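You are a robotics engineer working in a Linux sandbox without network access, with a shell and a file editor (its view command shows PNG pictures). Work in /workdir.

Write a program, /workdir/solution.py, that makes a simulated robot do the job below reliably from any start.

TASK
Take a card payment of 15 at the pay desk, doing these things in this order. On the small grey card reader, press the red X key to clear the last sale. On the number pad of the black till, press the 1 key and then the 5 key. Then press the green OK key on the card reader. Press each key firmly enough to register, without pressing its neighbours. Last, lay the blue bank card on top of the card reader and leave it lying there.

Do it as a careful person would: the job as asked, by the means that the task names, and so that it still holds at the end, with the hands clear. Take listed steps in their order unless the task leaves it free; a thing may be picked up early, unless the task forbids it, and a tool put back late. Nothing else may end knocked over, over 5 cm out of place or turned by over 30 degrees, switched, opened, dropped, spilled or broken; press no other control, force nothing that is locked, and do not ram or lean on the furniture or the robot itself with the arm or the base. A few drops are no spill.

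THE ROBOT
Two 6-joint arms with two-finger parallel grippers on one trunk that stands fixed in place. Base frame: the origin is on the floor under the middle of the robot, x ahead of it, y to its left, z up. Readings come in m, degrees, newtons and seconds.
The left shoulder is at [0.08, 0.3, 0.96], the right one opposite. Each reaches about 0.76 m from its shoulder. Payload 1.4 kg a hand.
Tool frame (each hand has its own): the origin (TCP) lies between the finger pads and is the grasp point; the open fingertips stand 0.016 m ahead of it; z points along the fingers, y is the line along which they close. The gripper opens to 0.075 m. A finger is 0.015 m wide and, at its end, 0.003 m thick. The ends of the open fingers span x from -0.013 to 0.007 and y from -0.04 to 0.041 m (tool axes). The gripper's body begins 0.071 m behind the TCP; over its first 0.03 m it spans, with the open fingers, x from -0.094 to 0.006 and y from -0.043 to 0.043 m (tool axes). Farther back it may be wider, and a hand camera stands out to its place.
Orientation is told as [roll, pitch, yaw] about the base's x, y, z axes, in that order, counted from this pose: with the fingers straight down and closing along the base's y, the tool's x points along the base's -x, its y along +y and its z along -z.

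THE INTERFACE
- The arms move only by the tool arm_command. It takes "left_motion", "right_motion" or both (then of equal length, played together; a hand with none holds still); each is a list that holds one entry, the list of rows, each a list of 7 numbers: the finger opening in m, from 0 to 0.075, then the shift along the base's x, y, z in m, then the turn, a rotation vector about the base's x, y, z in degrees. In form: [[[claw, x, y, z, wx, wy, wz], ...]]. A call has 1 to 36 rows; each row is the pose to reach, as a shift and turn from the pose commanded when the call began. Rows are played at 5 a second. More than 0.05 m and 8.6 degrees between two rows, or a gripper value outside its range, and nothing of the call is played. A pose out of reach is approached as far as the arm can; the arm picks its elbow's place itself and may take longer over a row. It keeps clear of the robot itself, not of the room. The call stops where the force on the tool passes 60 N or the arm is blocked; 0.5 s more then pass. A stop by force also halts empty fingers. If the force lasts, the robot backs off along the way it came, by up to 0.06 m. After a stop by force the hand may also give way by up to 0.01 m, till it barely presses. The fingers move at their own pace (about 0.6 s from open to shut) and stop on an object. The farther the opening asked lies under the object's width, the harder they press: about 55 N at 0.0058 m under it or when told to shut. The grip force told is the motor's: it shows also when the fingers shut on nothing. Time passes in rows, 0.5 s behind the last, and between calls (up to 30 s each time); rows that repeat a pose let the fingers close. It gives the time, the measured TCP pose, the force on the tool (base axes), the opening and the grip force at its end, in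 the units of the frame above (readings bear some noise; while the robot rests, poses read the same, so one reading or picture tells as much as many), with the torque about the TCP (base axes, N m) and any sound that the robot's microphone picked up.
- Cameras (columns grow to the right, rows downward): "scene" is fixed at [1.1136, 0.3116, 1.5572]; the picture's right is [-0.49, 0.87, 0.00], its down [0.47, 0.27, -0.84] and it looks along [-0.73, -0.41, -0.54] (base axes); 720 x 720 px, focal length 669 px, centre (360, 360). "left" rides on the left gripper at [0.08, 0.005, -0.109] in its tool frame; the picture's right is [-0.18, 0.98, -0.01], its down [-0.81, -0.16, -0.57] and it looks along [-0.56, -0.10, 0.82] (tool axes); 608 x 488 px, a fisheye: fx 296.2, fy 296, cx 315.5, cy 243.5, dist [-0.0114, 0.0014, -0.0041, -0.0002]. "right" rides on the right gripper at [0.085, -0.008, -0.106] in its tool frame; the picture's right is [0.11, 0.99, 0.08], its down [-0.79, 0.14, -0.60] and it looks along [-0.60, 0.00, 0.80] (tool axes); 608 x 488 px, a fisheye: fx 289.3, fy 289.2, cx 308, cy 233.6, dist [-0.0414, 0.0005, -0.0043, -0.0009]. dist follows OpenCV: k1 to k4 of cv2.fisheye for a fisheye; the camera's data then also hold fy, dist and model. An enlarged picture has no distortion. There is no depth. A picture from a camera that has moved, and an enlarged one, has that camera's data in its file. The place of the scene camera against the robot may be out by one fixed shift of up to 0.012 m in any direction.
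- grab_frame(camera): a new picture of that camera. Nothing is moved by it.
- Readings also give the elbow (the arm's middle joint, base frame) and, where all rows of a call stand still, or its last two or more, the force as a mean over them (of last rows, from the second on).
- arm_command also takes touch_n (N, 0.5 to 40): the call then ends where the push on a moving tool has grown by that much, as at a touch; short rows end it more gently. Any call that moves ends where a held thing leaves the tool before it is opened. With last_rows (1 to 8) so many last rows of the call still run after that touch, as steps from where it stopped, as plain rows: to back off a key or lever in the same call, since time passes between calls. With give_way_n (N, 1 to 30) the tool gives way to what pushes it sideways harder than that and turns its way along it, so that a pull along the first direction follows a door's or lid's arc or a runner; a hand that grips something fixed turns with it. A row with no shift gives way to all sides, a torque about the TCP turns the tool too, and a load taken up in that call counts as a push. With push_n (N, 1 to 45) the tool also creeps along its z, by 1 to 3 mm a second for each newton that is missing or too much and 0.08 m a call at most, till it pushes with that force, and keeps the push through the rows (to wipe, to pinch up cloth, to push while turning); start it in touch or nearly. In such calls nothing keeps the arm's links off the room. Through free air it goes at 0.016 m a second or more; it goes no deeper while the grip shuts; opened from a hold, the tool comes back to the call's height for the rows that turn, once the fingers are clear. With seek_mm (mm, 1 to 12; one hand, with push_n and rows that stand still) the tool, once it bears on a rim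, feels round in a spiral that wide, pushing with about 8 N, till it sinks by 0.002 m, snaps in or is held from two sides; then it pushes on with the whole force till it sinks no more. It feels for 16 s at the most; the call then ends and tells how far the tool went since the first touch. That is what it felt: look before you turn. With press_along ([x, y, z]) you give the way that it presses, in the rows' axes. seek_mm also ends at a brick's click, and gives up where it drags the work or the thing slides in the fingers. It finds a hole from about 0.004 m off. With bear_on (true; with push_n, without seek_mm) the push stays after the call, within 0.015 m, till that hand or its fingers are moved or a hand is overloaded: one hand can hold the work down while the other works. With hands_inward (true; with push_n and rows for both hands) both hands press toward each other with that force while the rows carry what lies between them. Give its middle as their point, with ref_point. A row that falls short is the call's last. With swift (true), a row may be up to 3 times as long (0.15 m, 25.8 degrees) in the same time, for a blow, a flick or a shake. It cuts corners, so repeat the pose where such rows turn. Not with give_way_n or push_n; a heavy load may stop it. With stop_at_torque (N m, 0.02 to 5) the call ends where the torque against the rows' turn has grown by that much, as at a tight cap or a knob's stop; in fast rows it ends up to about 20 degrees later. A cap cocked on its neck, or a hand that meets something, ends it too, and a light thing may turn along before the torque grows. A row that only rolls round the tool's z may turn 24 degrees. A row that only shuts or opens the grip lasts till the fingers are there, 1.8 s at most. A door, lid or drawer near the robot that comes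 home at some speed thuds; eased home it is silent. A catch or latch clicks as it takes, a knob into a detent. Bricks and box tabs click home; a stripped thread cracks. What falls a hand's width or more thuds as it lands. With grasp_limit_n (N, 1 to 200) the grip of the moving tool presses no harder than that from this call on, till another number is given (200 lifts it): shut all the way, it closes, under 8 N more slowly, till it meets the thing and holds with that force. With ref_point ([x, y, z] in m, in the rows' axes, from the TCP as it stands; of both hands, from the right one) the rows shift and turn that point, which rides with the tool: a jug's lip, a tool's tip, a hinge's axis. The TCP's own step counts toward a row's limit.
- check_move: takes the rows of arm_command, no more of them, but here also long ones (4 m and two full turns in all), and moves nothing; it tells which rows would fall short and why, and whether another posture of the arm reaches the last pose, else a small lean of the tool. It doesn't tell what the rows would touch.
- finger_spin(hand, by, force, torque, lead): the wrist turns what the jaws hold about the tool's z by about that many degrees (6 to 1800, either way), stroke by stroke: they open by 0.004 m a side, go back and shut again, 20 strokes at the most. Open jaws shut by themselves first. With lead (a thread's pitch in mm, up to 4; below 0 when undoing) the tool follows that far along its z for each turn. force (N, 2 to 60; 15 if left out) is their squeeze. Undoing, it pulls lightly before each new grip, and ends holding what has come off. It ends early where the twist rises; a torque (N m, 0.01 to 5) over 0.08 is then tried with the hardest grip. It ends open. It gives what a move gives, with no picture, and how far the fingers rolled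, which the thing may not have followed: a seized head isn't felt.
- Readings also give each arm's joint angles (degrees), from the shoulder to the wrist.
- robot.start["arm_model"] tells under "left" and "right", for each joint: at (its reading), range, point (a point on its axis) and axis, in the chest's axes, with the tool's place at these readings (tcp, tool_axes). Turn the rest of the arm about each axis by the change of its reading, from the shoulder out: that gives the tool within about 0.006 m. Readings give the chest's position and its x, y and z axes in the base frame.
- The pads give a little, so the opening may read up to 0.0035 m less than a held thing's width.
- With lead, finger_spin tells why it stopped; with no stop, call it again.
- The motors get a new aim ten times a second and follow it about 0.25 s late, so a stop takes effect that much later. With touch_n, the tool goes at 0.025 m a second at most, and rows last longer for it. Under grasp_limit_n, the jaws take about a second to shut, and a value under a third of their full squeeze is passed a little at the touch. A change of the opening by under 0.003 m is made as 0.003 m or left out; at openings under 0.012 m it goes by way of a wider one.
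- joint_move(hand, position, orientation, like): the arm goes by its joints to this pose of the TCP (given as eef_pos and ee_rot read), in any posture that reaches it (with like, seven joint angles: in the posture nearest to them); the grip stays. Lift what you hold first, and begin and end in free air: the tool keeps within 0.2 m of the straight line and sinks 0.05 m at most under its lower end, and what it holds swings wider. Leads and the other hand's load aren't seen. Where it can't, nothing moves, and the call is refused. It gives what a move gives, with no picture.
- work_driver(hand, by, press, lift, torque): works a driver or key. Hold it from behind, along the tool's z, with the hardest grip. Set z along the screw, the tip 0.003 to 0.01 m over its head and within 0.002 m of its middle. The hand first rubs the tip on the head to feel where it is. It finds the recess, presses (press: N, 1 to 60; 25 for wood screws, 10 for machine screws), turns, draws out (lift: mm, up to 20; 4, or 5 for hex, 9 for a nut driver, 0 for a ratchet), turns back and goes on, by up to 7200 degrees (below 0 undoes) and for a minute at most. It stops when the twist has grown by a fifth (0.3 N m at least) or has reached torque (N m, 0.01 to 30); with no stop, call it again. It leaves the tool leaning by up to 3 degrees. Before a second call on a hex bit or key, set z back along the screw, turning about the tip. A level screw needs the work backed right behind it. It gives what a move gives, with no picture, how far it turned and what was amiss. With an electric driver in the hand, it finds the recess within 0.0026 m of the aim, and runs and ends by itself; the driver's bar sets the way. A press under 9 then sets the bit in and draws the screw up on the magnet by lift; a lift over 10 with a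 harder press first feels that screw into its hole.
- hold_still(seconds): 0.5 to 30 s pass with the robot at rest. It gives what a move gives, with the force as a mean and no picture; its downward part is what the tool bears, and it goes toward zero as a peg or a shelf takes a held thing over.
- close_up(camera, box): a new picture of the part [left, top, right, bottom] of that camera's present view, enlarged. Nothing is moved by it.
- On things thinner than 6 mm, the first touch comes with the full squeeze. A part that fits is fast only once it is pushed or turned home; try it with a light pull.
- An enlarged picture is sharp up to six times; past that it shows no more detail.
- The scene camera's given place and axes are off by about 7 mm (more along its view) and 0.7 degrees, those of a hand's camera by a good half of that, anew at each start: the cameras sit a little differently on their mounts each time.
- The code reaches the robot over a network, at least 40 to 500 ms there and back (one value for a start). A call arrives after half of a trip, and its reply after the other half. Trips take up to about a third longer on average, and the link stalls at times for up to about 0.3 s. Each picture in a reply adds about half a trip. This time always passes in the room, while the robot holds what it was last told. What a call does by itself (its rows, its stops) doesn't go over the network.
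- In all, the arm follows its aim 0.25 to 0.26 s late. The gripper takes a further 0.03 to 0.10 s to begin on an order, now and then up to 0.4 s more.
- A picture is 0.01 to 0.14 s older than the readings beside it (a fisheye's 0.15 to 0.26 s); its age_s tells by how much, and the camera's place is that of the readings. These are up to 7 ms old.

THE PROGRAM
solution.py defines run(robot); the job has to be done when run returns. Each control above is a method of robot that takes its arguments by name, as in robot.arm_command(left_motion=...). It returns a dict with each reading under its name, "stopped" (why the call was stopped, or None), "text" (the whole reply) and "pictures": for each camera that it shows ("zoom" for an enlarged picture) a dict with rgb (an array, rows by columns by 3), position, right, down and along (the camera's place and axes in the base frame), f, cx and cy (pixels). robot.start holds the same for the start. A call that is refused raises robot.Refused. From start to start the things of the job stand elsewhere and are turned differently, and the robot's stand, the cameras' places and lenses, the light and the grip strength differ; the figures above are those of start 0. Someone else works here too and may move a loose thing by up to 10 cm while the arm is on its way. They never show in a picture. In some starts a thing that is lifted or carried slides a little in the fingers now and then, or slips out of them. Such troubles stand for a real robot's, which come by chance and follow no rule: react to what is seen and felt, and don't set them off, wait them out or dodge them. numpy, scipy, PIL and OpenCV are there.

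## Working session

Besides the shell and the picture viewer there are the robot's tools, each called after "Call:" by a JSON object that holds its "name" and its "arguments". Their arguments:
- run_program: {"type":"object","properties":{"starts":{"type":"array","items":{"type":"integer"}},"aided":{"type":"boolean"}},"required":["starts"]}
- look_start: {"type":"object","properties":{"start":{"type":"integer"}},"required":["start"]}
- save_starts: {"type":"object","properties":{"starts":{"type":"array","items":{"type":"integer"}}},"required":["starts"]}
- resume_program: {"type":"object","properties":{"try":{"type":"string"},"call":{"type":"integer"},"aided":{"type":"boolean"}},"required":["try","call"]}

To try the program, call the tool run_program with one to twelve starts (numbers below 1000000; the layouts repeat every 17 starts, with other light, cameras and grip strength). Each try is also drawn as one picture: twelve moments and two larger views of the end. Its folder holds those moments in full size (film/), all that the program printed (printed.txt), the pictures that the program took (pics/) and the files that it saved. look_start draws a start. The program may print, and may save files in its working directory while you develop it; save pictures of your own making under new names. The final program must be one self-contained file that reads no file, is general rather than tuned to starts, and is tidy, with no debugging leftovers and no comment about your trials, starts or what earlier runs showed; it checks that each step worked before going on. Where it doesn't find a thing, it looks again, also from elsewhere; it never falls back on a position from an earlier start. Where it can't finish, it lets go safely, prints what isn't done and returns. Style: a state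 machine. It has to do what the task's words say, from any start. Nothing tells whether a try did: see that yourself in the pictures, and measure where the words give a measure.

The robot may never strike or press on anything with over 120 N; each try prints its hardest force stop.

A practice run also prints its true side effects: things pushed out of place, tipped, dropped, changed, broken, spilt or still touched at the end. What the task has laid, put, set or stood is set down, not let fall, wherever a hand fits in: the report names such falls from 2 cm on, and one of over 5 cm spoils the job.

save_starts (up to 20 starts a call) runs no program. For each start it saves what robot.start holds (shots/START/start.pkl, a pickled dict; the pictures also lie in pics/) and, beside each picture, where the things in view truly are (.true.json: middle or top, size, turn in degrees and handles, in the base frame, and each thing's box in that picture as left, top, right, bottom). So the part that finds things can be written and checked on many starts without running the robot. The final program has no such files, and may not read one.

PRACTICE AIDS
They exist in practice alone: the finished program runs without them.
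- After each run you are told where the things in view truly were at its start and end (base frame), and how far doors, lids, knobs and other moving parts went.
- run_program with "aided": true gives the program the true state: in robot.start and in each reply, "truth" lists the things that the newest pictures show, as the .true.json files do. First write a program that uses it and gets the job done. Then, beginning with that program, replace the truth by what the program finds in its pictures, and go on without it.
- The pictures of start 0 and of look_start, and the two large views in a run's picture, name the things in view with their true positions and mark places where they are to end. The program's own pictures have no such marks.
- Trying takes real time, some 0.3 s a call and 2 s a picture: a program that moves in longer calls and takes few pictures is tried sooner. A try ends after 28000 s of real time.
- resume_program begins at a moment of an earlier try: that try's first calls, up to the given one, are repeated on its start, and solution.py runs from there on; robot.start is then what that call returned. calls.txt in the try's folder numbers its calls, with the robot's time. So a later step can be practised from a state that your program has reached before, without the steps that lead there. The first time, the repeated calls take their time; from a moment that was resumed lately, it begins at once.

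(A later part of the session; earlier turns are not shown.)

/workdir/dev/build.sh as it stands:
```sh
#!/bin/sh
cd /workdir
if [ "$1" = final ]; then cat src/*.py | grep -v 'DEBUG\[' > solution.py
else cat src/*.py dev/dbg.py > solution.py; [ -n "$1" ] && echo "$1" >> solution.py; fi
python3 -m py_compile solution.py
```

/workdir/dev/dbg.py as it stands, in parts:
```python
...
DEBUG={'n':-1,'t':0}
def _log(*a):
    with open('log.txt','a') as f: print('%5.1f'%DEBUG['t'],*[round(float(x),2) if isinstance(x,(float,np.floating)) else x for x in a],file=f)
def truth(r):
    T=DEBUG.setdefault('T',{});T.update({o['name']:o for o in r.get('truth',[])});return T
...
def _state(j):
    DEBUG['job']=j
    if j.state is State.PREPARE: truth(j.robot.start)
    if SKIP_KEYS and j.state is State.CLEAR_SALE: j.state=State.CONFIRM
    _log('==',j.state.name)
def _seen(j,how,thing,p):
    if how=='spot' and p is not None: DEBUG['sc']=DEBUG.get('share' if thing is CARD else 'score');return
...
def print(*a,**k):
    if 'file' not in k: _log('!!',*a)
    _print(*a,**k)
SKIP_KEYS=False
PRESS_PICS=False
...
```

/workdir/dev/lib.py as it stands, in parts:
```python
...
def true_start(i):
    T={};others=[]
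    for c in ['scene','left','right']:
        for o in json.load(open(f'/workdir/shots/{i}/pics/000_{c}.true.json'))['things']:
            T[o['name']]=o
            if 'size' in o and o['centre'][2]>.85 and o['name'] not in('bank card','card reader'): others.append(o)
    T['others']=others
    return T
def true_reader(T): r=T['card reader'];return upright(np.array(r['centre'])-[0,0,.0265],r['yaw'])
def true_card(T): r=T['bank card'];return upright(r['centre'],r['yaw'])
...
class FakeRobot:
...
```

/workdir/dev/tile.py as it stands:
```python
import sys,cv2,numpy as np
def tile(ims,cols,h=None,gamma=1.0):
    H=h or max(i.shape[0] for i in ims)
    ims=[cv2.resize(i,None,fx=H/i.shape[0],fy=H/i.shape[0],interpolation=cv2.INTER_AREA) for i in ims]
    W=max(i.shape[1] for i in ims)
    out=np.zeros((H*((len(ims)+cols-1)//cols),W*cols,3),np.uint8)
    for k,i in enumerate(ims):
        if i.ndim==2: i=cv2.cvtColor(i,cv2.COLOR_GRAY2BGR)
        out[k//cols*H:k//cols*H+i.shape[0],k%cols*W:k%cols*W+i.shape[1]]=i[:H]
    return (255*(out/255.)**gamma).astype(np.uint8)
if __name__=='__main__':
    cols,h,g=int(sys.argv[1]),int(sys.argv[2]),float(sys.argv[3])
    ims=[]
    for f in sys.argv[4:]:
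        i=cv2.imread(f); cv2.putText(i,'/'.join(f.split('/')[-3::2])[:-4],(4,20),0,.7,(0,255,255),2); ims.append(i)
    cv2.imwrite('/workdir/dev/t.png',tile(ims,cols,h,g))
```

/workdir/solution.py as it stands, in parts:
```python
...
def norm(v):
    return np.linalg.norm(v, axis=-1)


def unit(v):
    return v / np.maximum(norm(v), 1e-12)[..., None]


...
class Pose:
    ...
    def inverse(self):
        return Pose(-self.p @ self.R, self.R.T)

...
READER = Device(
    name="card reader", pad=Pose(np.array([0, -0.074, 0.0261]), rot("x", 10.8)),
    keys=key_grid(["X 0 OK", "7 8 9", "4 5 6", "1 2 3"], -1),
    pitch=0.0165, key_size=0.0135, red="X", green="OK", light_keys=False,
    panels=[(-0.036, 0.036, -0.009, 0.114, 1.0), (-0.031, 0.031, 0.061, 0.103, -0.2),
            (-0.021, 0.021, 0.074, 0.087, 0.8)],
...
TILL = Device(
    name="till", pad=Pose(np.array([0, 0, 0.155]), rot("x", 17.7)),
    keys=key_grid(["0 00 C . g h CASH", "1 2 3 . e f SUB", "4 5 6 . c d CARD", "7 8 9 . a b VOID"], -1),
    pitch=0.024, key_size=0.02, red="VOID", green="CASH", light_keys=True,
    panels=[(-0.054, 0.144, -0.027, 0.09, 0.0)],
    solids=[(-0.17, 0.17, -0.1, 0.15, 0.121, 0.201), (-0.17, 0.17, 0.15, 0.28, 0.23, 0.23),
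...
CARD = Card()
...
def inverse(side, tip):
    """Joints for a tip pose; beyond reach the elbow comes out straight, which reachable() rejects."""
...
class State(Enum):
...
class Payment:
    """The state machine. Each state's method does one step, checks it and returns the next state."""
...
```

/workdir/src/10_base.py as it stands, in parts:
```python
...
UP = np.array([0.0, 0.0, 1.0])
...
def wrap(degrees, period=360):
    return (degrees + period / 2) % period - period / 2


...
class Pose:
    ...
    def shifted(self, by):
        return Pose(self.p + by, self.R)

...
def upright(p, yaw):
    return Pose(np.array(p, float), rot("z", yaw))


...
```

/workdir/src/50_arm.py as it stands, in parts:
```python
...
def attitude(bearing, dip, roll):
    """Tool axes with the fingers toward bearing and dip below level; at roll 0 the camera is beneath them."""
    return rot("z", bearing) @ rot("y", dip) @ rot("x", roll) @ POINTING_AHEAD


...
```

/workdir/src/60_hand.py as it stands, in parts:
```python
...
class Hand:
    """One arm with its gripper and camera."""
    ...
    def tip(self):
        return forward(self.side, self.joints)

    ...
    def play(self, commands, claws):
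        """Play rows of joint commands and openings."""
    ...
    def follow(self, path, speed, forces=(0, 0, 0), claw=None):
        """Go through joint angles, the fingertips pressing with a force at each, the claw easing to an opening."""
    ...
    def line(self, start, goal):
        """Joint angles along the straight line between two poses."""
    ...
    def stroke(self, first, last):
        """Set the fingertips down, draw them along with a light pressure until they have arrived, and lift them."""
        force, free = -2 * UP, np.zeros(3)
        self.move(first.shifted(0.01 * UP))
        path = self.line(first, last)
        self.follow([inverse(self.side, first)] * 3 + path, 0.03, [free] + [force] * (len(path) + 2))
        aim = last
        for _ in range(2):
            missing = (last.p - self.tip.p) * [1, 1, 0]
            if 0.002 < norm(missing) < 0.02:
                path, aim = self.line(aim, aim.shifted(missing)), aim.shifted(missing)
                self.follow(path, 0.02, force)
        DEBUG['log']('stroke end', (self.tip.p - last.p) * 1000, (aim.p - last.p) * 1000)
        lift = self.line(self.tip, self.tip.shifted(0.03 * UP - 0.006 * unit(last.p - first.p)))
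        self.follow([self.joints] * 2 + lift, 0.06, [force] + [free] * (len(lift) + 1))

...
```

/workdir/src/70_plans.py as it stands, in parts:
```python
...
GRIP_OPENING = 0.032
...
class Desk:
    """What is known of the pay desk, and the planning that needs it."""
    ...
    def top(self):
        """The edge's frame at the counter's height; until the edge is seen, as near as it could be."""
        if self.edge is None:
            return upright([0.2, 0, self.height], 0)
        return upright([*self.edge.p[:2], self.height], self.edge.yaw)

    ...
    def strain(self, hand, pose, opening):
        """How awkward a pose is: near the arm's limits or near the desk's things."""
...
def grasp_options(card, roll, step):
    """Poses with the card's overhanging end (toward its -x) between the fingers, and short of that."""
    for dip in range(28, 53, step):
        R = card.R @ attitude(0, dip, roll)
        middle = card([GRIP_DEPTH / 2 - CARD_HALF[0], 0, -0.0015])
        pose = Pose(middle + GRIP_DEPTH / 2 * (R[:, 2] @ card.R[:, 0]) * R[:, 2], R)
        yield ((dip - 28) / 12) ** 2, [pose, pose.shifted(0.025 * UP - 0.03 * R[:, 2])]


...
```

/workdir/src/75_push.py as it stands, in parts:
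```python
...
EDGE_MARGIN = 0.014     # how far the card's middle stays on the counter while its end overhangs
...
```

```bash
cd /workdir && cat dev/lib.py dev/views.py dev/t10.py; python3 dev/views.py 6 300 016_start0:18-20,45-53 016_start1:22-24,40-42; grep -n -E "film|held|!!|plan" runs/016_start0/log.txt | head -60
```

```text
import glob,pickle,json,sys,time
sys.path.insert(0,'/workdir/dev')
DEBUG={}
for _f in sorted(glob.glob('/workdir/src/[1-9]*.py')): exec(compile(open(_f).read(),_f,'exec'))
from tile import tile
np.set_printoptions(precision=1,suppress=True,linewidth=190)
def true_start(i):
    T={};others=[]
    for c in ['scene','left','right']:
        for o in json.load(open(f'/workdir/shots/{i}/pics/000_{c}.true.json'))['things']:
            T[o['name']]=o
            if 'size' in o and o['centre'][2]>.85 and o['name'] not in('bank card','card reader'): others.append(o)
    T['others']=others
    return T
def true_reader(T): r=T['card reader'];return upright(np.array(r['centre'])-[0,0,.0265],r['yaw'])
def true_card(T): r=T['bank card'];return upright(r['centre'],r['yaw'])
def true_till(T):
    a=np.array(T['till one key']['handles'][0]);m=TILL.pad([TILL.key('1'),TILL.key('CASH')])
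    if 'till cash key' in T: yaw=heading(np.array(T['till cash key']['handles'][0])-a)-heading(m[1]-m[0])
    else: yaw=heading(T['till one key']['axis'])-90
    b=upright([0,0,0],yaw);return b.shifted(a-b(m[0]))
def hand_view(s,shift=np.zeros(3)):
    v=View(s['pic']);v.tip=Pose(s['p']+s['R'][:,2]*.016,s['R']);v.opening=s['w'];v.camera=v.camera.shifted(s['R']@shift);return v
def load_view(run,n):
    d=pickle.load(open(f'/workdir/runs/{run}/v{n:03d}.pkl','rb'));v=View.__new__(View);v.__dict__=d
    v.rgb=v.rgb.astype(np.float32);v.camera=Pose(*v.camera);v.tip=v.tip and Pose(*v.tip);return v
def bgr(v,txt=''):
    im=v.rgb[...,::-1].astype(np.uint8).copy();cv2.putText(im,str(txt),(4,30),0,1,(0,255,255),2);return im
def dots(im,v,P,c=(0,255,0),r=2):
    for p in v.project(P).reshape(-1,2): cv2.circle(im,tuple(np.round(p).astype(int)),r,c,-1)
    return im
DEBUG['log']=lambda *a:None
class FakeRobot:
    def __init__(s,i): s.start=pickle.load(open(f'/workdir/shots/{i}/start.pkl','rb'))
exec(open('/workdir/dev/lib.py').read())
ims=[]
for a in sys.argv[3:]:
    run,ns=a.split(':')
    for n in ns.split(','):
        for k in (range(int(n.split('-')[0]),int(n.split('-')[1])+1) if '-' in n else [int(n)]):
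            try: ims.append(bgr(load_view(run,k),run.split('start')[1]+':'+str(k)))
            except FileNotFoundError: pass
cv2.imwrite('/workdir/dev/t.png',tile(ims,int(sys.argv[1]),int(sys.argv[2]),.8))
exec(open('/workdir/dev/lib.py').read())
for i in map(int,sys.argv[1:]):
    T=true_start(i);d=Desk();h=Hand(FakeRobot(i),'left');h.claw=0
    d.places={READER:true_reader(T),TILL:true_till(T),CARD:true_card(T)};d.height=d.places[CARD].p[2]
    d.edge=upright([T['till one key']['handles'][0][0]-.29,0,0],0)
    d.clutter=np.vstack([np.array(o['centre'])+plane_grid((-.012,.012,-.012,.012),.008).reshape(-1,3) for o in T['others'] if 'token' in o['name']])
    out=[];DEBUG['log']=lambda *a:out.append('%.1f:%d,%d,%d'%(a[1],*a[3],a[4])) if a[0]=='push' else None
    t=time.time()
    for k in range(14):
        p,w,a=next_push(d,h);d.choose(h,stroke_options(h,p-.01*unit(w),p+w));d.places[CARD]=a
        if d.top.local(a.p)[0]<.016: break
    print(i,' '.join(out),'->',d.top.local(a.p)[:2]*1e3,round(wrap(a.yaw,180)),'%.1fs'%((time.time()-t)/(k+1)))
6: 10.0 plan 4.9 [-24.5  39.2  69.3  36.6  -3.1 -70.5]
17: 30.2 plan 1.2 [-38.2   0.2  74.1  84.7  15.7 -35.3]
19: 34.2 plan 1.6 [-17.3  41.9  55.   53.1  -0.    0. ]
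23: 38.6 plan 1.7 [-17.   47.4  57.9  39.7  -0.3   0.5]
26: 50.7 plan 1.0 [-17.3  40.2  55.4  64.3   0.    0. ]
30: 52.4 plan 0.5 [-18.2  44.5  59.6  50.9  -0.    0.1]
33: 64.2 plan 0.9 [-18.8  32.1  67.9  65.   -0.    0. ]
37: 65.7 plan 0.2 [-19.8  37.1  71.   51.9  -0.1   0.2]
40: 77.3 plan 0.9 [-20.9  20.2  85.2  59.5   0.   -0. ]
45: 78.5 plan 0.1 [-26.1  24.8  89.2  51.    0.8  -3.1]
48: 91.6 plan 0.9 [-15.1  13.1  94.4  57.5  -0.   -0. ]
53: 92.8 plan 0.1 [-12.5  25.5  87.8  51.7  -0.1   0.4]
56:104.8 plan 0.9 [-13.5  13.4  93.6  58.   -0.    0. ]
61:106.0 plan 0.1 [-12.4  20.1  95.4  49.5  -0.1   0.5]
64:116.0 plan 0.9 [-15.3   6.3 101.9  56.8   0.   -0. ]
69:117.2 plan 2.3 [-13.3 -43.6 165.5  12.6   8.3 -98.1]
71:126.1   film v18 in hand [ -0.3 -27.6  18.3] on reader [165.8 158.5   0.5] -81 reader [488.  27.]
72:130.8   film v19 in hand [ 1.5 19.6 34.5] on reader [167.7 143.6   0.5] -82 reader [488.  27.]
73:133.0   film v20 in hand [ 1.7 18.8 34.3] on reader [167.7 143.6   0.5] -82 reader [488.  27.]
74:134.3   held 0.0 42.1 42.4 in hand [ 2.  19.5 34.4] dip 44 lag [-0.4  0.6 -1.8]
75:134.3 !! Trouble while picking up the card: the fingers hold nothing
77:134.3 plan 0.8 [-20.2   0.4  73.3  81.8   8.7 -18.3]
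79:139.3 plan 0.9 [-14.5   9.9  97.4  57.6   0.    0. ]
84:142.0 plan 0.1 [-16.3  18.6  97.5  48.9   0.1  -0.5]
87:153.6 plan 0.9 [-13.7   5.7 102.7  56.6  -0.    0. ]
92:154.8 plan 2.2 [ -3.9 -43.5 165.6  12.   -2.8 -87.3]
94:163.6   film v27 in hand [ -1.3 -26.1  20.9] on reader [167.4 160.9   0.5] -88 reader [488.  27.]
95:168.2   film v28 in hand [ 0.6 16.4 34.3] on reader [168.1 146.8   0.5] -88 reader [488.  27.]
96:170.3   film v29 in hand [ 0.5 16.1 34.7] on reader [168.1 146.8   0.5] -88 reader [488.  27.]
97:171.8   held 0.0 42.2 41.8 in hand [ 0.7 16.1 34.8] dip 44 lag [-1.   0.1 -1. ]
98:171.8 !! Trouble while picking up the card: the fingers hold nothing
100:171.8 plan 0.8 [-20.    0.1  73.6  81.7   8.6 -18.1]
102:175.9 plan 0.9 [-14.5   9.3  98.1  57.5  -0.    0. ]
107:178.7 plan 0.1 [-10.9  17.1  99.4  48.5   0.1  -0.4]
110:190.6 plan 0.9 [-15.    6.  102.2  56.8  -0.   -0. ]
115:191.8 plan 2.3 [ -16.5  -45.7  165.7   15.3   12.2 -102. ]
117:202.3   film v36 in hand [  1.3 -26.4  18.5] on reader [165.  162.5   0.5] -79 reader [488.  27.]
118:206.5   film v37 in hand [ 0.7 17.  33.8] on reader [166.7 148.5   0.5] -80 reader [488.  27.]
119:208.5   film v38 in hand [ 1.  16.6 33.4] on reader [166.7 148.5   0.5] -80 reader [488.  27.]
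120:210.0   held 0.0 42.6 42.7 in hand [ 0.8 16.4 33.2] dip 44 lag [-0.2  0.3 -2.1]
121:210.0 !! Trouble while picking up the card: the fingers hold nothing
123:210.0 plan 0.8 [-20.1   0.2  73.3  81.9   8.7 -18.2]
125:213.9 plan 0.9 [-14.7   9.1  98.3  57.6   0.    0. ]
130:216.7 plan 0.1 [ -8.8  15.7 101.2  48.   -0.3   1. ]
133:228.6 plan 0.9 [-16.1   6.3 102.   56.8   0.   -0. ]
138:229.9 plan 2.7 [-53.3 -20.1 161.1   1.3  45.   47.6]
140:240.7   film v45 in hand [-1.5 21.9 23.5] on reader [162.9 163.1   0.5] -74 reader [488.  27.]
141:244.9   film v46 in hand [ 0.9 -2.4 28.5] on reader [166.  152.5  13.5] -75 reader [488.  27.]
142:247.1   film v47 in hand [ 0.8  3.1 31.4] on reader [166.9 147.6  16.5] -75 reader [488.  27.]
143:248.6   held 0.0 54.9 42.5 in hand [ 1.5  1.1 31.8] dip 32 lag [ 3.3 -0.5  7.1]
144:250.8   film v48 in hand [ 0.3  0.3 31.9] on reader [170.9 121.8  44.5] -75 reader [488.  27.]
146:250.8 plan 6.8 [-15.   11.2 130.4 -20.  -49.3 105.6]
147:250.8 plan 3.1 [-28.5  10.3  83.2  48.2 -12.8  96.3]
149:255.1 plan 6.8 [-15.   10.8 130.2 -19.9 -48.6 105. ]
150:262.8   held 0.0 53.9 42.5 in hand [ 5.8  0.9 33.5] dip 20 lag [0.6 0.8 4.8]
151:262.8   film v50 in hand [ 5.8  0.9 33.5] on reader [ 20.9 -23.5  50.5] 32 reader [488.  27.]
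152:264.3   film v51 in hand [ 6.9 -4.7 35.3] on reader [ 20.9 -23.5  44.5] 33 reader [488.  27.]
153:266.3   film v52 in hand [38.1 -9.4 31.6] on reader [ 44.9 -42.2  27.5] -5 reader [488.  27.]
154:268.4   film v53 in hand [ 92.5 -23.7  42.8] on reader [ 94.9 -69.2   0.5] -22 reader [488.  27.]
156:271.0 plan 0.0 [-39.6  15.6  71.9  52.6   4.3  84.9]
```

View /workdir/dev/t.png

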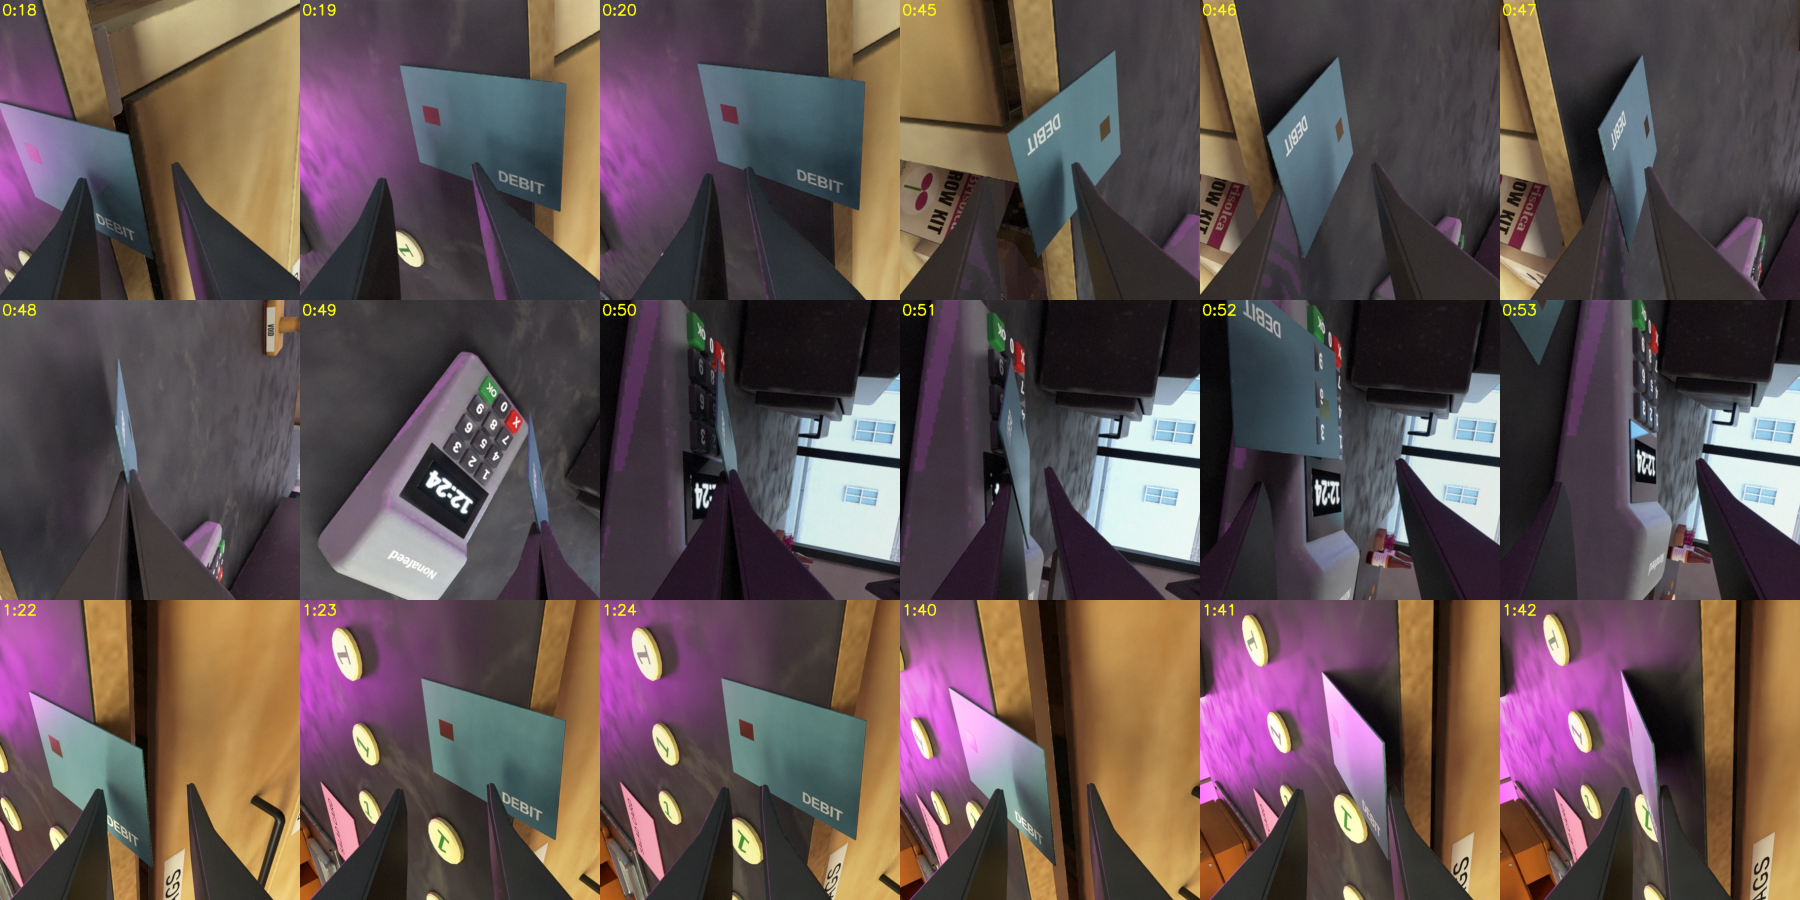

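```bash
cd /workdir && grep -n -E "film|held|!!" runs/016_start0/log.txt | sed -n 24,200p | cut -c1-150; for s in 1 19; do echo == $s; grep -E "film|held|!!" runs/016_start$s/log.txt | cut -c1-150; done; ls runs/016_start0 | grep -v pkl
```

```text
153:266.3   film v52 in hand [38.1 -9.4 31.6] on reader [ 44.9 -42.2  27.5] -5 reader [488.  27.]
154:268.4   film v53 in hand [ 92.5 -23.7  42.8] on reader [ 94.9 -69.2   0.5] -22 reader [488.  27.]
160:281.7 !! Trouble while checking that the card lies on the card reader: the card does not show on the card reader
216:379.5   film v69 in hand [ 0.  21.  22.5] on reader [119.7 154.7   0.5] -61 reader [488.  27.]
217:384.1   film v70 in hand [-0.3 -3.  30.5] on reader [125.3 141.5  13.5] -61 reader [488.  27.]
218:386.0   film v71 in hand [ 0.1  4.  33.2] on reader [128.2 137.   17.5] -62 reader [488.  27.]
219:387.6   held 0.0 54.0 28.8 in hand [ 0.4  1.8 34.2] dip 34 lag [2.2 1.3 6.2]
220:389.6   film v72 in hand [-0.6  0.1 33.8] on reader [131.8 113.2  43.5] -62 reader [488.  27.]
226:405.0   held 0.0 53.5 28.8 in hand [ 3.3 -1.5 36. ] dip 20 lag [0.8 0.4 5. ]
227:405.0   film v74 in hand [ 3.3 -1.5 36. ] on reader [ 17.7 -23.   47.5] 32 reader [488.  27.]
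228:406.5   film v75 in hand [ 4.2 -5.1 37.1] on reader [ 17.7 -23.   43.5] 32 reader [488.  27.]
229:408.5   film v76 in hand [ 48.3 -14.9  28.3] on reader [ 54.3 -48.5  22.5] -17 reader [488.  27.]
230:410.7   film v77 in hand [ 92.5 -26.3  42.2] on reader [ 96.9 -68.8   0.5] -19 reader [488.  27.]
236:423.4 !! Trouble while checking that the card lies on the card reader: the card does not show on the card reader
284:520.0   film v91 in hand [ 1.4 20.6 23.3] on reader [113.2 151.4   0.5] -78 reader [488.  27.]
285:524.0   film v92 in hand [ 2.5 -3.3 30.3] on reader [115.7 138.6  14.5] -77 reader [488.  27.]
286:526.2   film v93 in hand [ 3.2  2.1 32.1] on reader [115.6 133.5  18.5] -77 reader [488.  27.]
287:527.7   held 0.0 54.3 42.5 in hand [ 3.8  2.  32.8] dip 32 lag [ 2.  -1.4  4.6]
288:529.9   film v94 in hand [ 2.2  1.  32.2] on reader [122.2 110.3  44.5] -77 reader [488.  27.]
294:544.6   held 0.0 54.3 42.5 in hand [ 3.5  1.5 34.1] dip 20 lag [0.5 0.7 6.2]
295:544.6   film v96 in hand [ 3.5  1.5 34.1] on reader [ 19.5 -21.7  50.5] 33 reader [488.  27.]
296:546.2   film v97 in hand [ 4.6 -2.8 36. ] on reader [ 19.5 -21.7  44.5] 34 reader [488.  27.]
297:548.1   film v98 in hand [ 47.7 -13.7  28.4] on reader [ 54.1 -47.6  22.5] -14 reader [488.  27.]
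298:550.3   film v99 in hand [ 93.2 -25.9  42.7] on reader [ 94.9 -69.2   0.5] -24 reader [488.  27.]
304:564.5 !! Trouble while checking that the card lies on the card reader: the card does not show on the card reader
360:669.6   film v115 in hand [-0.4 23.  22.7] on reader [156.8 162.9   0.5] -68 reader [488.  27.]
361:674.2   film v116 in hand [ 1.5 -3.7 30.9] on reader [161.  151.5  13.5] -69 reader [488.  27.]
362:676.4   film v117 in hand [ 1.6  3.  33.2] on reader [163.  146.8  17.5] -69 reader [488.  27.]
363:678.0   held 0.0 54.5 42.1 in hand [ 1.2  1.2 33. ] dip 32 lag [2.6 1.1 5.5]
364:680.2   film v118 in hand [ 0.3  1.5 33. ] on reader [166.6 123.   43.5] -70 reader [488.  27.]
370:694.2   held 0.0 53.6 42.1 in hand [ 3.  -1.4 34.4] dip 20 lag [0.2 0.  4.6]
371:694.2   film v120 in hand [ 3.  -1.4 34.4] on reader [ 18.7 -22.9  47.5] 31 reader [488.  27.]
372:695.8   film v121 in hand [ 3.2 -5.  33.9] on reader [ 19.5 -21.7  44.5] 31 reader [488.  27.]
373:698.0   film v122 in hand [ 77.7 -25.4  11.7] on reader [ 87.3 -61.5  12.5] -26 reader [488.  27.]
374:700.1   film v123 in hand [ 90.  -30.7  39.3] on reader [ 98.5 -66.4   0.5] -23 reader [488.  27.]
380:716.5 !! Trouble while checking that the card lies on the card reader: the card does not show on the card reader
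435:818.9   film v138 in hand [-1.2 22.5 22.5] on reader [136.6 156.9   0.5] -70 reader [488.  27.]
436:823.2   film v139 in hand [ 1.2 -3.1 30.5] on reader [141.2 143.6  14.5] -70 reader [488.  27.]
437:825.2   film v140 in hand [ 1.   3.  32.4] on reader [143.1 138.9  18.5] -70 reader [488.  27.]
438:826.7   held 0.0 51.5 39.2 in hand [ 1.3  1.6 33.1] dip 32 lag [2.4 0.7 4.7]
439:828.5   film v141 in hand [ 1.4  1.3 32.8] on reader [147.5 116.3  42.5] -70 reader [488.  27.]
445:843.8   held 0.0 51.7 39.2 in hand [ 3.5  0.5 34.2] dip 20 lag [0.7 0.  4.6]
446:843.8   film v143 in hand [ 3.5  0.5 34.2] on reader [ 18.7 -22.9  48.5] 33 reader [488.  27.]
447:845.4   film v144 in hand [ 3.9 -2.  35.3] on reader [ 18.5 -21.9  43.5] 34 reader [488.  27.]
448:847.4   film v145 in hand [37.5 -6.7 30.6] on reader [ 43.9 -42.4  28.5] -6 reader [488.  27.]
449:849.5   film v146 in hand [ 94.8 -30.1  39.4] on reader [ 99.1 -69.4   0.5] -22 reader [488.  27.]
455:862.1 !! Trouble while checking that the card lies on the card reader: the card does not show on the card reader
510:974.5   film v161 in hand [ -0.5 -28.6  19.3] on reader [166.2 161.7   0.5] -81 reader [488.  27.]
511:979.1   film v162 in hand [-0.1 17.9 33.9] on reader [167.7 148.7   0.5] -81 reader [488.  27.]
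512:981.1   film v163 in hand [-0.3 18.1 33.8] on reader [167.7 148.7   0.5] -81 reader [488.  27.]
513:982.6   held 0.0 41.7 42.2 in hand [-0.5 18.  33.9] dip 44 lag [-0.2 -0.5 -1.2]
514:982.6 !! Trouble while picking up the card: the fingers hold nothing
533:1012.3   film v170 in hand [  0.4 -27.6  19.5] on reader [167.4 160.9   0.5] -84 reader [488.  27.]
534:1016.7   film v171 in hand [ 0.6 14.7 34.1] on reader [168.3 145.8   0.5] -84 reader [488.  27.]
535:1018.7   film v172 in hand [ 0.6 14.7 34.2] on reader [168.3 145.8   0.5] -84 reader [488.  27.]
536:1020.2   held 0.0 39.6 42.4 in hand [ 0.6 14.7 34.2] dip 44 lag [-0.9  0.3 -1.3]
537:1020.2 !! Trouble while picking up the card: the fingers hold nothing
556:1049.8   film v179 in hand [ -0.7 -27.   19.4] on reader [168.4 166.2   0.5] -86 reader [488.  27.]
557:1054.5   film v180 in hand [ 1.2 18.3 34.7] on reader [168.5 149.9   0.5] -86 reader [488.  27.]
558:1056.5   film v181 in hand [ 0.8 18.  34.4] on reader [168.5 149.9   0.5] -86 reader [488.  27.]
559:1058.1   held 0.0 42.5 39.7 in hand [ 0.8 17.7 34.2] dip 46 lag [-0.9  0.3 -2. ]
560:1058.1 !! Trouble while picking up the card: the fingers hold nothing
577:1082.1 !! Not done: picking up the card; laying the card on the card reader; checking that the card lies on the card reader
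== 1
 22.4 !! Trouble while pressing OK on the card reader: the card reader is not where it was seen before
150.2   film v22 in hand [ -0.2 -26.7  19.3] on reader [-226.  -212.1    0.5] -65 reader [449.  65.]
155.1   film v23 in hand [-0.4 16.6 33.1] on reader [-231.4 -201.4    0.5] -64 reader [449.  65.]
157.2   film v24 in hand [-0.5 16.8 33. ] on reader [-231.4 -201.4    0.5] -64 reader [449.  65.]
158.9   held 0.0 46.1 46.2 in hand [ 0.  17.3 33.6] dip 42 lag [-0.3  0.2  0.1]
158.9 !! Trouble while picking up the card: the fingers hold nothing
191.3   film v31 in hand [ -0.5 -24.4  21.1] on reader [-250.1 -211.1    0.5] -65 reader [449.  65.]
196.2   film v32 in hand [-0.2 15.  34.6] on reader [-255.6 -200.3    0.5] -64 reader [449.  65.]
198.6   film v33 in hand [-0.8 14.8 34.7] on reader [-255.6 -200.3    0.5] -64 reader [449.  65.]
200.1   held 0.0 46.0 46.4 in hand [-0.1 15.2 34.5] dip 40 lag [-0.3 -0.2 -0.9]
200.1 !! Trouble while picking up the card: the fingers hold nothing
234.1   film v40 in hand [ -0.1 -22.3  23.3] on reader [-247.5 -223.     0.5] -73 reader [449.  65.]
239.5   film v41 in hand [ 1.2  2.7 30.1] on reader [-250.5 -210.1   12.5] -73 reader [449.  65.]
241.7   film v42 in hand [ 0.9 -3.  32.5] on reader [-252.4 -205.5   16.5] -73 reader [449.  65.]
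243.3   held 0.0 59.0 45.7 in hand [ 2.3 -0.2 32.8] dip 33 lag [4.  0.5 8. ]
245.6   film v43 in hand [ 1.8  1.2 31.6] on reader [-258.8 -184.4   42.5] -74 reader [449.  65.]
257.6   held 0.0 58.9 45.7 in hand [ 1.1 -1.4 34.8] dip 20 lag [ 1.  -0.2  4.8]
257.6   film v45 in hand [ 1.1 -1.4 34.8] on reader [-0.3 -9.8 57.5] 14 reader [449.  65.]
259.3   film v46 in hand [ 5.3  3.6 37.2] on reader [  0.8 -12.6  50.5] 12 reader [449.  65.]
262.6   film v47 in hand [ 8.7 -5.1 43.2] on reader [  2.1 -13.2  36.5] 11 reader [449.  65.]
265.9   film v48 in hand [  7.4 -14.7  71.3] on reader [  2.1 -13.2  36.5] 11 reader [449.  65.]
279.3 !! The payment is taken and the card lies on the card reader.
== 19
138.2   film v18 in hand [-0.7 25.2 22. ] on reader [317.9 -19.4   0.5] 8 reader [631.  98.]
143.8   film v19 in hand [-0.3 -0.7 28.7] on reader [302.6 -20.4  13.5] 8 reader [631.  98.]
146.7   film v20 in hand [ 0.4  5.1 31.3] on reader [296.8 -21.9  17.5] 7 reader [631.  98.]
149.1   held 0.0 52.3 37.4 in hand [ 1.5  1.8 32.8] dip 36 lag [ 4.7 -1.2  9.2]
151.6   film v21 in hand [-0.3  0.7 32. ] on reader [275.5 -27.6  44.5] 7 reader [631.  98.]
162.3   held 0.0 51.9 37.4 in hand [ 1.1  1.1 34.5] dip 19 lag [ 0.4 -0.9  5. ]
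162.3   film v23 in hand [ 1.1  1.1 34.5] on reader [ 3.3 -8.4 53.5] 1 reader [631.  98.]
164.7   film v24 in hand [ 1.8 -3.9 35.1] on reader [ 4.3 -8.2 48.5] 2 reader [631.  98.]
168.0   film v25 in hand [ 4.6 -1.4 36.3] on reader [ 7.4 -8.4 37.5] 3 reader [631.  98.]
171.0   film v26 in hand [ 3.4 13.5 63.7] on reader [ 7.4 -8.4 37.5] 3 reader [631.  98.]
184.6 !! The payment is taken and the card lies on the card reader.
calls.txt
film
film.png
log.txt
pics
printed.txt
solution.py
```

```bash
cd /workdir && python3 - <<'E'
import json
seen=set()
for c in ['scene','left','right']:
    d=json.load(open(f'shots/0/pics/000_{c}.true.json'))
    for o in d['things']:
        if ('reader' in o['name'] or 'card' in o['name']) and o['name'] not in seen:
            seen.add(o['name']);print({k:v for k,v in o.items() if k!='box'})
    print({k:v for k,v in d.items() if k!='things'})
E
ls runs; sed -n 1,5p runs/016_start0/calls.txt | cut -c1-200; grep -n -E " 26[0-9]\.[0-9]" runs/016_start0/calls.txt | cut -c1-120
```

```text
{'name': 'card reader cancel key', 'centre': [0.557, -0.003, 0.924], 'handles': [[0.557, -0.003, 0.926]], 'moves': 'slides', 'axis': [-0.18, 0.04, -0.98], 'now': -0.0, 'shut_open': [0.0, 0.002]}
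{'name': 'card reader enter key', 'centre': [0.563, 0.029, 0.924], 'handles': [[0.564, 0.029, 0.926]], 'moves': 'slides', 'axis': [-0.18, 0.04, -0.98], 'now': -0.0, 'shut_open': [0.0, 0.002]}
{'name': 'bank card', 'centre': [0.565, 0.144, 0.9], 'size': [0.086, 0.054, 0.001], 'yaw': -175.0, 'tilt': 0, 'foot_top_z': [0.9, 0.9]}
{'name': 'card reader', 'centre': [0.488, 0.027, 0.926], 'size': [0.08, 0.17, 0.053], 'yaw': 79.0, 'tilt': 0, 'foot_top_z': [0.9, 0.953]}
{'name': 'card reader five key', 'centre': [0.528, 0.019, 0.93], 'handles': [[0.529, 0.019, 0.932]], 'moves': 'slides', 'axis': [-0.18, 0.04, -0.98], 'now': -0.0, 'shut_open': [0.0, 0.002]}
{'name': 'index card', 'centre': [0.603, 0.526, 0.901], 'size': [0.127, 0.076, 0.002], 'yaw': -46.0, 'tilt': 0, 'foot_top_z': [0.9, 0.902]}
{'time_s': 0.0}
{'time_s': 0.0}
{'time_s': 0.0}
002_start0
003_start4
004_start10
004_start6
005_start0
005_start12
005_start14
005_start16
005_start6
005_start7
006_start2
007_start2
008_start12
008_start6
008_start7
009_start0
010_start0
010_start3
010_start7
010_start9
011_start10
011_start12
012_start0
012_start3
013_start0
013_start1
013_start2
013_start4
014_start0
014_start1
014_start2
015_start1
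015_start19
016_start0
016_start1
016_start19
1 2.8 s arm_command
2 2.9 s close_up
3 5.5 s arm_command
4 7.3 s arm_command
5 7.4 s close_up
164:164 261.1 s arm_command
165:165 262.8 s arm_command
166:166 262.8 s close_up
167:167 264.3 s arm_command
168:168 264.4 s close_up
169:169 266.3 s arm_command
170:170 266.4 s close_up
171:171 268.4 s arm_command
172:172 268.5 s close_up
```

```bash
cd /workdir && cat > dev/t11.py <<'E'
exec(open('/workdir/dev/lib.py').read())
h=Hand(FakeRobot(0),'left');d=Desk()
for ex in (.29,.33,.37,.40):
  d.edge=upright([ex,0,0],0)
  print('edge',ex)
  for yaw in (-24,0,24):
    for roll in (-90,90):
      row=[]
      for y in np.arange(-.05,.66,.05):
        card=d.top@upright([EDGE_MARGIN,y,0],yaw);best='--'
        for dip in range(16,54,2):
            R=card.R@attitude(0,dip,roll);p=Pose(card([.007-.043,0,0])+.007*R[:,2],R)
            if max(d.strain(h,q,GRIP_OPENING) for q in(p,p.shifted(.025*UP-.03*R[:,2])))<12: best=dip;break
        row.append(best)
      print('%3d %3d'%(yaw,roll),*row)
print('   y   ',*['%2d'%round(100*y) for y in np.arange(-.05,.66,.05)])
for i in range(17):
    T=true_start(i);r=true_reader(T);c=true_card(T)
    print(i,'edge~%.2f'%(T['till one key']['handles'][0][0]-.29),'reader',r.p[:2]*1e3,round(r.yaw),'card',c.p[:2]*1e3,round(wrap(c.yaw,180)))
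E
python3 dev/t11.py
```

```text
edge 0.29
-24 -90 -- -- 34 42 44 44 38 22 18 18 18 20 26 42 --
-24  90 18 18 18 30 40 48 -- -- -- -- -- -- -- -- --
  0 -90 -- -- -- -- -- -- -- 50 40 28 18 18 18 18 18
  0  90 18 18 18 18 18 28 40 50 -- -- -- -- -- -- --
 24 -90 -- -- -- -- -- -- -- -- -- 48 40 30 18 18 18
 24  90 -- 42 26 20 18 18 18 22 38 44 44 42 34 -- --
edge 0.33
-24 -90 18 20 30 36 40 40 34 24 18 18 18 18 18 30 --
-24  90 18 18 18 28 38 42 44 -- -- -- -- -- -- -- --
  0 -90 -- -- -- -- -- 42 44 42 38 28 18 18 18 18 18
  0  90 18 18 18 18 18 28 38 42 44 42 -- -- -- -- --
 24 -90 -- -- -- -- -- -- -- -- 44 42 38 28 18 18 18
 24  90 -- 30 18 18 18 18 18 24 34 40 40 36 30 20 18
edge 0.37
-24 -90 18 18 24 30 34 32 28 18 18 18 18 18 18 20 --
-24  90 18 18 18 24 32 38 40 -- -- -- -- -- -- -- --
  0 -90 -- -- -- -- -- 38 40 38 34 24 18 18 18 18 18
  0  90 18 18 18 18 18 24 34 38 40 38 -- -- -- -- --
 24 -90 -- -- -- -- -- -- -- -- 40 38 32 24 18 18 18
 24  90 -- 20 18 18 18 18 18 18 28 32 34 30 24 18 18
edge 0.4
-24 -90 18 18 20 24 26 26 20 18 18 18 18 18 18 18 --
-24  90 18 18 18 20 28 32 34 -- -- -- -- -- -- -- --
  0 -90 -- -- -- 18 26 32 34 34 28 18 18 18 18 18 18
  0  90 18 18 18 18 18 18 28 34 34 32 26 18 -- -- --
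 24 -90 -- -- -- -- -- -- -- -- 34 32 28 20 18 18 18
 24  90 -- 18 18 18 18 18 18 18 20 26 26 24 20 18 18
   y    -5  0  5 10 15 20 25 30 35 40 45 50 55 60 65
0 edge~0.36 reader [488.  27.] 79 card [565. 144.] 5
1 edge~0.31 reader [449.  65.] -112 card [521. 287.] 70
2 edge~0.33 reader [630.  99.] 166 card [449. 159.] -23
3 edge~0.35 reader [572. 172.] -142 card [416. 238.] 22
4 edge~0.35 reader [500.  89.] -116 card [536. 246.] 80
5 edge~0.39 reader [610.  73.] -145 card [532. 210.] 17
6 edge~0.37 reader [466. 124.] 171 card [332. 304.] 16
7 edge~0.35 reader [568. 225.] 138 card [437. 247.] 3
8 edge~0.37 reader [586. 111.] 3 card [458. 302.] -22
9 edge~0.36 reader [582.  34.] -167 card [497. 232.] -16
10 edge~0.39 reader [497. -66.] -55 card [411. 172.] -65
11 edge~0.39 reader [549. 275.] 49 card [430. 422.] -55
12 edge~0.38 reader [638. 124.] 172 card [479. 206.] 41
13 edge~0.37 reader [610.  62.] -100 card [460.  70.] 8
14 edge~0.37 reader [613. 101.] -22 card [555. 282.] -10
15 edge~0.35 reader [703.  72.] -150 card [411. 258.] -14
16 edge~0.36 reader [549. 277.] -129 card [347. 547.] 63
```

```bash
cd /workdir && grep -h -E "stroke end| push |missed by" runs/016_start1/log.txt runs/016_start19/log.txt | cut -c7-130 | head -48; grep -h -E "stroke end" runs/016_start0/log.txt | cut -c18-130 | paste - - - | head -12
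```

```text
missed by [-0.8  7.5  0.6] 0.66
push 7.03 at [193.6  23.5] 75 point (43-19j) way (-27-48j) turn -9.58
stroke end [ 0.9 -0.5  2.5] [-9.8 -5.   0. ]
missed by [12.5 -6.5  1. ] -3.75
push 6.52 at [174.3 -24.2] 62 point (43-19j) way (-37-41j) turn -9.58
stroke end [-0.3 -1.5  1.9] [-5.9 -3.5  0. ]
missed by [  8.6 -10.4   0.5] -3.86
push 5.38 at [142.6 -67.6] 48 point -27j way (-49+26j) turn -13.25
stroke end [-1.1  0.2  1.4] [-3.8  1.9  0. ]
missed by [6.9 7.7 0.6] 1.38
push 4.25 at [104.7 -29.4] 36 point -27j way (-42+35j) turn -13.25
stroke end [ 0.4 -0.1  0.5] [-1.7  1.1  0. ]
missed by [ 3.6  4.  -1.2] 6.81
push 3.43 at [75.3 -1.8] 28 point -27j way (-37+41j) turn -13.25
stroke end [ 1.2 -0.6  2. ] [0. 0. 0.]
missed by [4.2 3.3 0. ] 6.57
push 2.95 at [49.8 -0.1] 22 point (-15-27j) way (-11+10j) turn -10.03
stroke end [-1.3  0.2  1.1] [-2.4  0.4  0. ]
missed by [2.4 5.1 0.2] 1.05
push 2.44 at [45.7 -0.2] 12 point (43-9j) way (-32-7j) turn -7.41
stroke end [-3.6 -0.4  1.1] [-2.7  0.1  0. ]
missed by [-4.6 -4.8  0.4] 1.51
missed by [-2.2 -1.  -0.1] 0.21
push 1.87 at [22.  0.] 8 point -27j way (-12+16j) turn -7.98
stroke end [-2.3  2.   1.6] [-2.5  1.4  0. ]
missed by [4.2 6.2 1. ] 6.61
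missed by [-2.5 -1.1 -0.9] 0.19
push 1.88 at [31.   0.1] 8 point (43-9j) way (-18-7j) turn -7.68
stroke end [-6.5 -0.9  1.2] [-3.1 -0.5  0. ]
missed by [-7.3  2.2  0.8] -1.08
missed by [2.1 3.  1.3] 0.92
push 3.83 at [131.   -6.1] -19 point (43+9j) way (-52+18j) turn 12.32
stroke end [ 1.5 -1.   1.8] [-8.4  4.9  0. ]
missed by [0.7 4.5 1.2] -5.58
push 2.83 at [79.3 -1. ] -13 point (43-19j) way (-41+36j) turn 4.25
stroke end [-4.2  1.7  1. ] [-7.8  4.9  0. ]
missed by [ -5.8 -10.8   0.2] -10.27
push 2.12 at [29.5 -0.2] -20 point (43+19j) way (-19+21j) turn 18.32
stroke end [-1.9  0.9  0.7] [-6.5  4.6  0. ]
missed by [-5.1 -5.3 -0.3] -3.33
[-1.5  1.2  2.2] [-8.9  1.7  0. ]	[0.6 0.4 2.8] [-9.2  1.   0. ]	[0.3 0.1 3. ] [-11.9   3.3   0. ]
[-2.5  3.6  1.8] [-4.3  1.9  0. ]	[-10.    2.3   0.4] [-5.7  1.5  0. ]	[-0.8 -0.3  1.9] [-8.8  1.5  0. ]
[-2.5  1.5  3.1] [-14.6   7.5   0. ]	[-3.7  0.9  2.4] [-14.8   4.7   0. ]	[-7.  -1.3  2.7] [-16.   -2.7   0. ]
[-1.8  0.6  2.5] [-9.2  2.   0. ]	[0.1 0.6 2.6] [-8.6  2.8  0. ]	[-4.5  1.8  1.7] [-3.3  1.6  0. ]
[ 0.6 -0.8  2.1] [-5.7  1.9  0. ]	[-1.6 -0.5  1.6] [-3.  -0.7  0. ]	[-1.1  0.3  2. ] [-4.9 -2.3  0. ]
[-2.9  0.9  1.6] [-7.3  1.1  0. ]	[-7.3  2.   1.5] [-6.6  0.8  0. ]	[-0.5 -0.3  2.3] [-5.7  2.8  0. ]
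[-4.3 -1.5  1.9] [-7.2  0.4  0. ]	[-0.2 -0.2  1.9] [-7.5  2.3  0. ]	[-1.7 -0.3  2.2] [-9.7  2.1  0. ]
[0.5 0.2 2.6] [-7.6  3.2  0. ]	[-0.8  0.7  2.2] [-10.6   5.9   0. ]	[-1.1  0.6  1.9] [-6.9  3.4  0. ]
[-3.1  0.4  1.5] [-5.5  0.1  0. ]	[-1.3 -0.   1.2] [-3.5 -0.4  0. ]	[-1.3  0.7  2.6] [-9.2  2.1  0. ]
[ 0.2 -0.   3. ] [-7.5  2.6  0. ]	[-0.5 -0.3  2.9] [-8.2  4.4  0. ]	[-1.2  1.1  1.9] [-7.5  5.1  0. ]
[-0.7 -0.7  1.5] [-3.6 -1.4  0. ]	[-1.  -0.1  1.7] [-2.4  0.2  0. ]	[-4.4  1.7  1.4] [-4.7  2.9  0. ]
[-2.   0.8  1.4] [-6.4  1.4  0. ]	[-1.2  1.   2.4] [-7.4  4.5  0. ]	[-2.2 -0.8  1.6] [-4.6 -1.8  0. ]
```

```bash
cd /workdir && python3 - <<'E'
import re
def sub(f,a,b):
    s=open(f).read();assert a in s,(f,a);open(f,'w').write(s.replace(a,b))
sub('src/60_hand.py','''        aim = last
        for _ in range(2):
            missing = (last.p - self.tip.p) * [1, 1, 0]
            if 0.002 < norm(missing) < 0.02:
                path, aim = self.line(aim, aim.shifted(missing)), aim.shifted(missing)
                self.follow(path, 0.02, force)
        DEBUG['log']('stroke end', (self.tip.p - last.p) * 1000, (aim.p - last.p) * 1000)
        lift = self.line(self.tip, self.tip.shifted(0.03 * UP - 0.006 * unit(last.p - first.p)))
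''','''        for _ in range(7):
            missing = (last.p - self.tip.p) * [1, 1, 0]
            DEBUG['miss'] = DEBUG.get('miss', [])[:_] + [round(float(missing @ along) * 1000, 1)]
            if missing @ along < 0.002:
                break
            further = inverse(self.side, last.shifted(min(0.5, 0.004 / norm(missing)) * missing)) - path[-1]
            self.play([self.command + further] * 2, [self.claw] * 2)
        DEBUG['log']('stroke end', (self.tip.p - last.p) * 1000, DEBUG['miss'])
        lift = self.line(self.tip, self.tip.shifted(0.03 * UP - 0.006 * along))
''')
sub('src/60_hand.py','''        force, free = -2 * UP, np.zeros(3)
''','''        force, free, along = -2 * UP, np.zeros(3), unit(last.p - first.p)
''')
sub('src/70_plans.py','range(28, 53, step)','range(20, 39, step)')
sub('src/70_plans.py','((dip - 28) / 12) ** 2','((dip - 20) / 4.5) ** 2')
s=open('dev/dbg.py').read()
s=s.replace("    _log('==',j.state.name)\n","    _log('==',j.state.name,'call',DEBUG['calls']);_save(j)\n")
s=s.replace("SKIP_KEYS=False","""DEBUG['calls']=0
class _Count:
    def __init__(s,r): s._r=r
    def __getattr__(s,k):
        f=getattr(s._r,k)
        if k in('start','Refused'): return f
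        def g(**a):
            DEBUG['calls']+=1;r=f(**a);truth(r);return r
        return g
_THINGS={t.name:t for t in(READER,TILL,CARD)}
def _plain(o):
    if isinstance(o,(Device,Card)): return ('@thing',o.name)
    if isinstance(o,State): return ('@state',o.name)
    if isinstance(o,(Pose,View,Hand,Desk,Payment)): return ('@obj',type(o).__name__,_plain({k:v for k,v in o.__dict__.items() if k not in('robot','rgb')}))
    if isinstance(o,dict): return {_plain(k):_plain(v) for k,v in o.items() if k!='pictures'}
    if isinstance(o,(list,tuple)): return [_plain(v) for v in o]
    return o
def _revive(o,robot):
    if isinstance(o,tuple):
        if o[0]=='@thing': return _THINGS[o[1]]
        if o[0]=='@state': return State[o[1]]
        x=object.__new__(globals()[o[1]]);x.__dict__=_revive(o[2],robot)
        if o[1] in('Hand','Payment'): x.robot=robot
        return x
    if isinstance(o,dict): return {_revive(k,robot):_revive(v,robot) for k,v in o.items()}
    if isinstance(o,list): return [_revive(v,robot) for v in o]
    return o
def _save(j): pickle.dump(_plain([j,{k:DEBUG[k] for k in('err','T','calls') if k in DEBUG}]),open('s%03d.pkl'%DEBUG['calls'],'wb'))
def run(robot):
    robot=_Count(robot)
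    if RESUME:
        import base64,zlib
        j,d=_revive(pickle.loads(zlib.decompress(base64.b64decode(RESUME))),robot);DEBUG.update(d);DEBUG['job']=j
    else: j=Payment(robot)
    MAIN(j)
MAIN=lambda j:j.run()
RESUME=None
SKIP_KEYS=False""")
open('dev/dbg.py','w').write(s)
open('dev/resume.sh','w').write('''#!/bin/sh
# resume.sh RUN CALL [extra]
cd /workdir; dev/build.sh "$3"
python3 -c "import base64,zlib;print('RESUME=%r'%base64.b64encode(zlib.compress(open('runs/$1/s%03d.pkl'%$2,'rb').read())))" >> solution.py
''')
E
chmod +x dev/resume.sh; python3 dev/t10.py 0 1 2 3 4 5 7 8 9 10 11 12 13 14 15 | cut -c1-200; dev/build.sh "SKIP_KEYS=True;FILM=True;MOST_FAILURES=2"
```

```text
0 7.0:205,144,5 6.0:153,127,3 5.0:99,136,5 4.0:44,131,5 -> [ 14.  140.2] 0 0.5s
1 10.9:210,287,70 9.2:180,249,48 8.2:127,262,49 7.0:82,291,36 5.9:46,330,23 4.2:38,376,-4 -> [ 14.  385.1] -14 0.6s
2 5.2:122,159,-23 4.0:94,113,-10 3.0:44,134,-8 -> [ 14.  148.7] 0 0.4s
3 4.8:62,238,22 3.7:34,231,16 -> [ 14.  228.4] 12 0.4s
4 8.5:190,246,80 6.9:147,264,54 5.8:101,236,44 4.6:57,206,32 3.3:40,193,15 -> [ 14. 181.] 1 0.6s
5 4.9:146,210,17 3.8:94,203,5 2.8:42,186,3 -> [ 14.  172.3] 1 0.4s
7 4.8:91,247,3 3.7:43,224,13 -> [ 14.  210.2] 12 0.4s
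8 5.3:84,302,-22 3.9:39,333,-20 -> [ 14.  353.3] -12 0.4s
9 5.6:139,232,-16 4.6:101,192,-17 3.4:47,188,-8 -> [ 14.  187.6] -1 0.5s
10 8.1:23,172,-65 5.8:32,121,-50 4.5:39,144,-35 3.2:34,125,-16 -> [ 14.  127.3] -1 0.5s
11 5.9:41,422,-55 4.3:32,437,-36 3.1:31,412,-21 -> [ 14.  420.2] 0 0.5s
12 5.3:97,206,41 4.1:82,223,23 2.8:43,191,8 -> [ 14.  177.2] 0 0.5s
13 5.8:87,70,8 4.6:76,94,-4 3.6:46,48,-5 -> [14.  48.5] -13 0.5s
14 7.8:188,282,-10 6.6:134,268,-14 5.8:81,281,-14 4.7:54,293,-20 3.7:46,347,-19 -> [ 14.  353.6] -12 0.6s
15 5.1:65,258,-14 4.1:52,204,-14 3.0:33,155,-1 -> [ 14.  159.8] 0 0.5s
```

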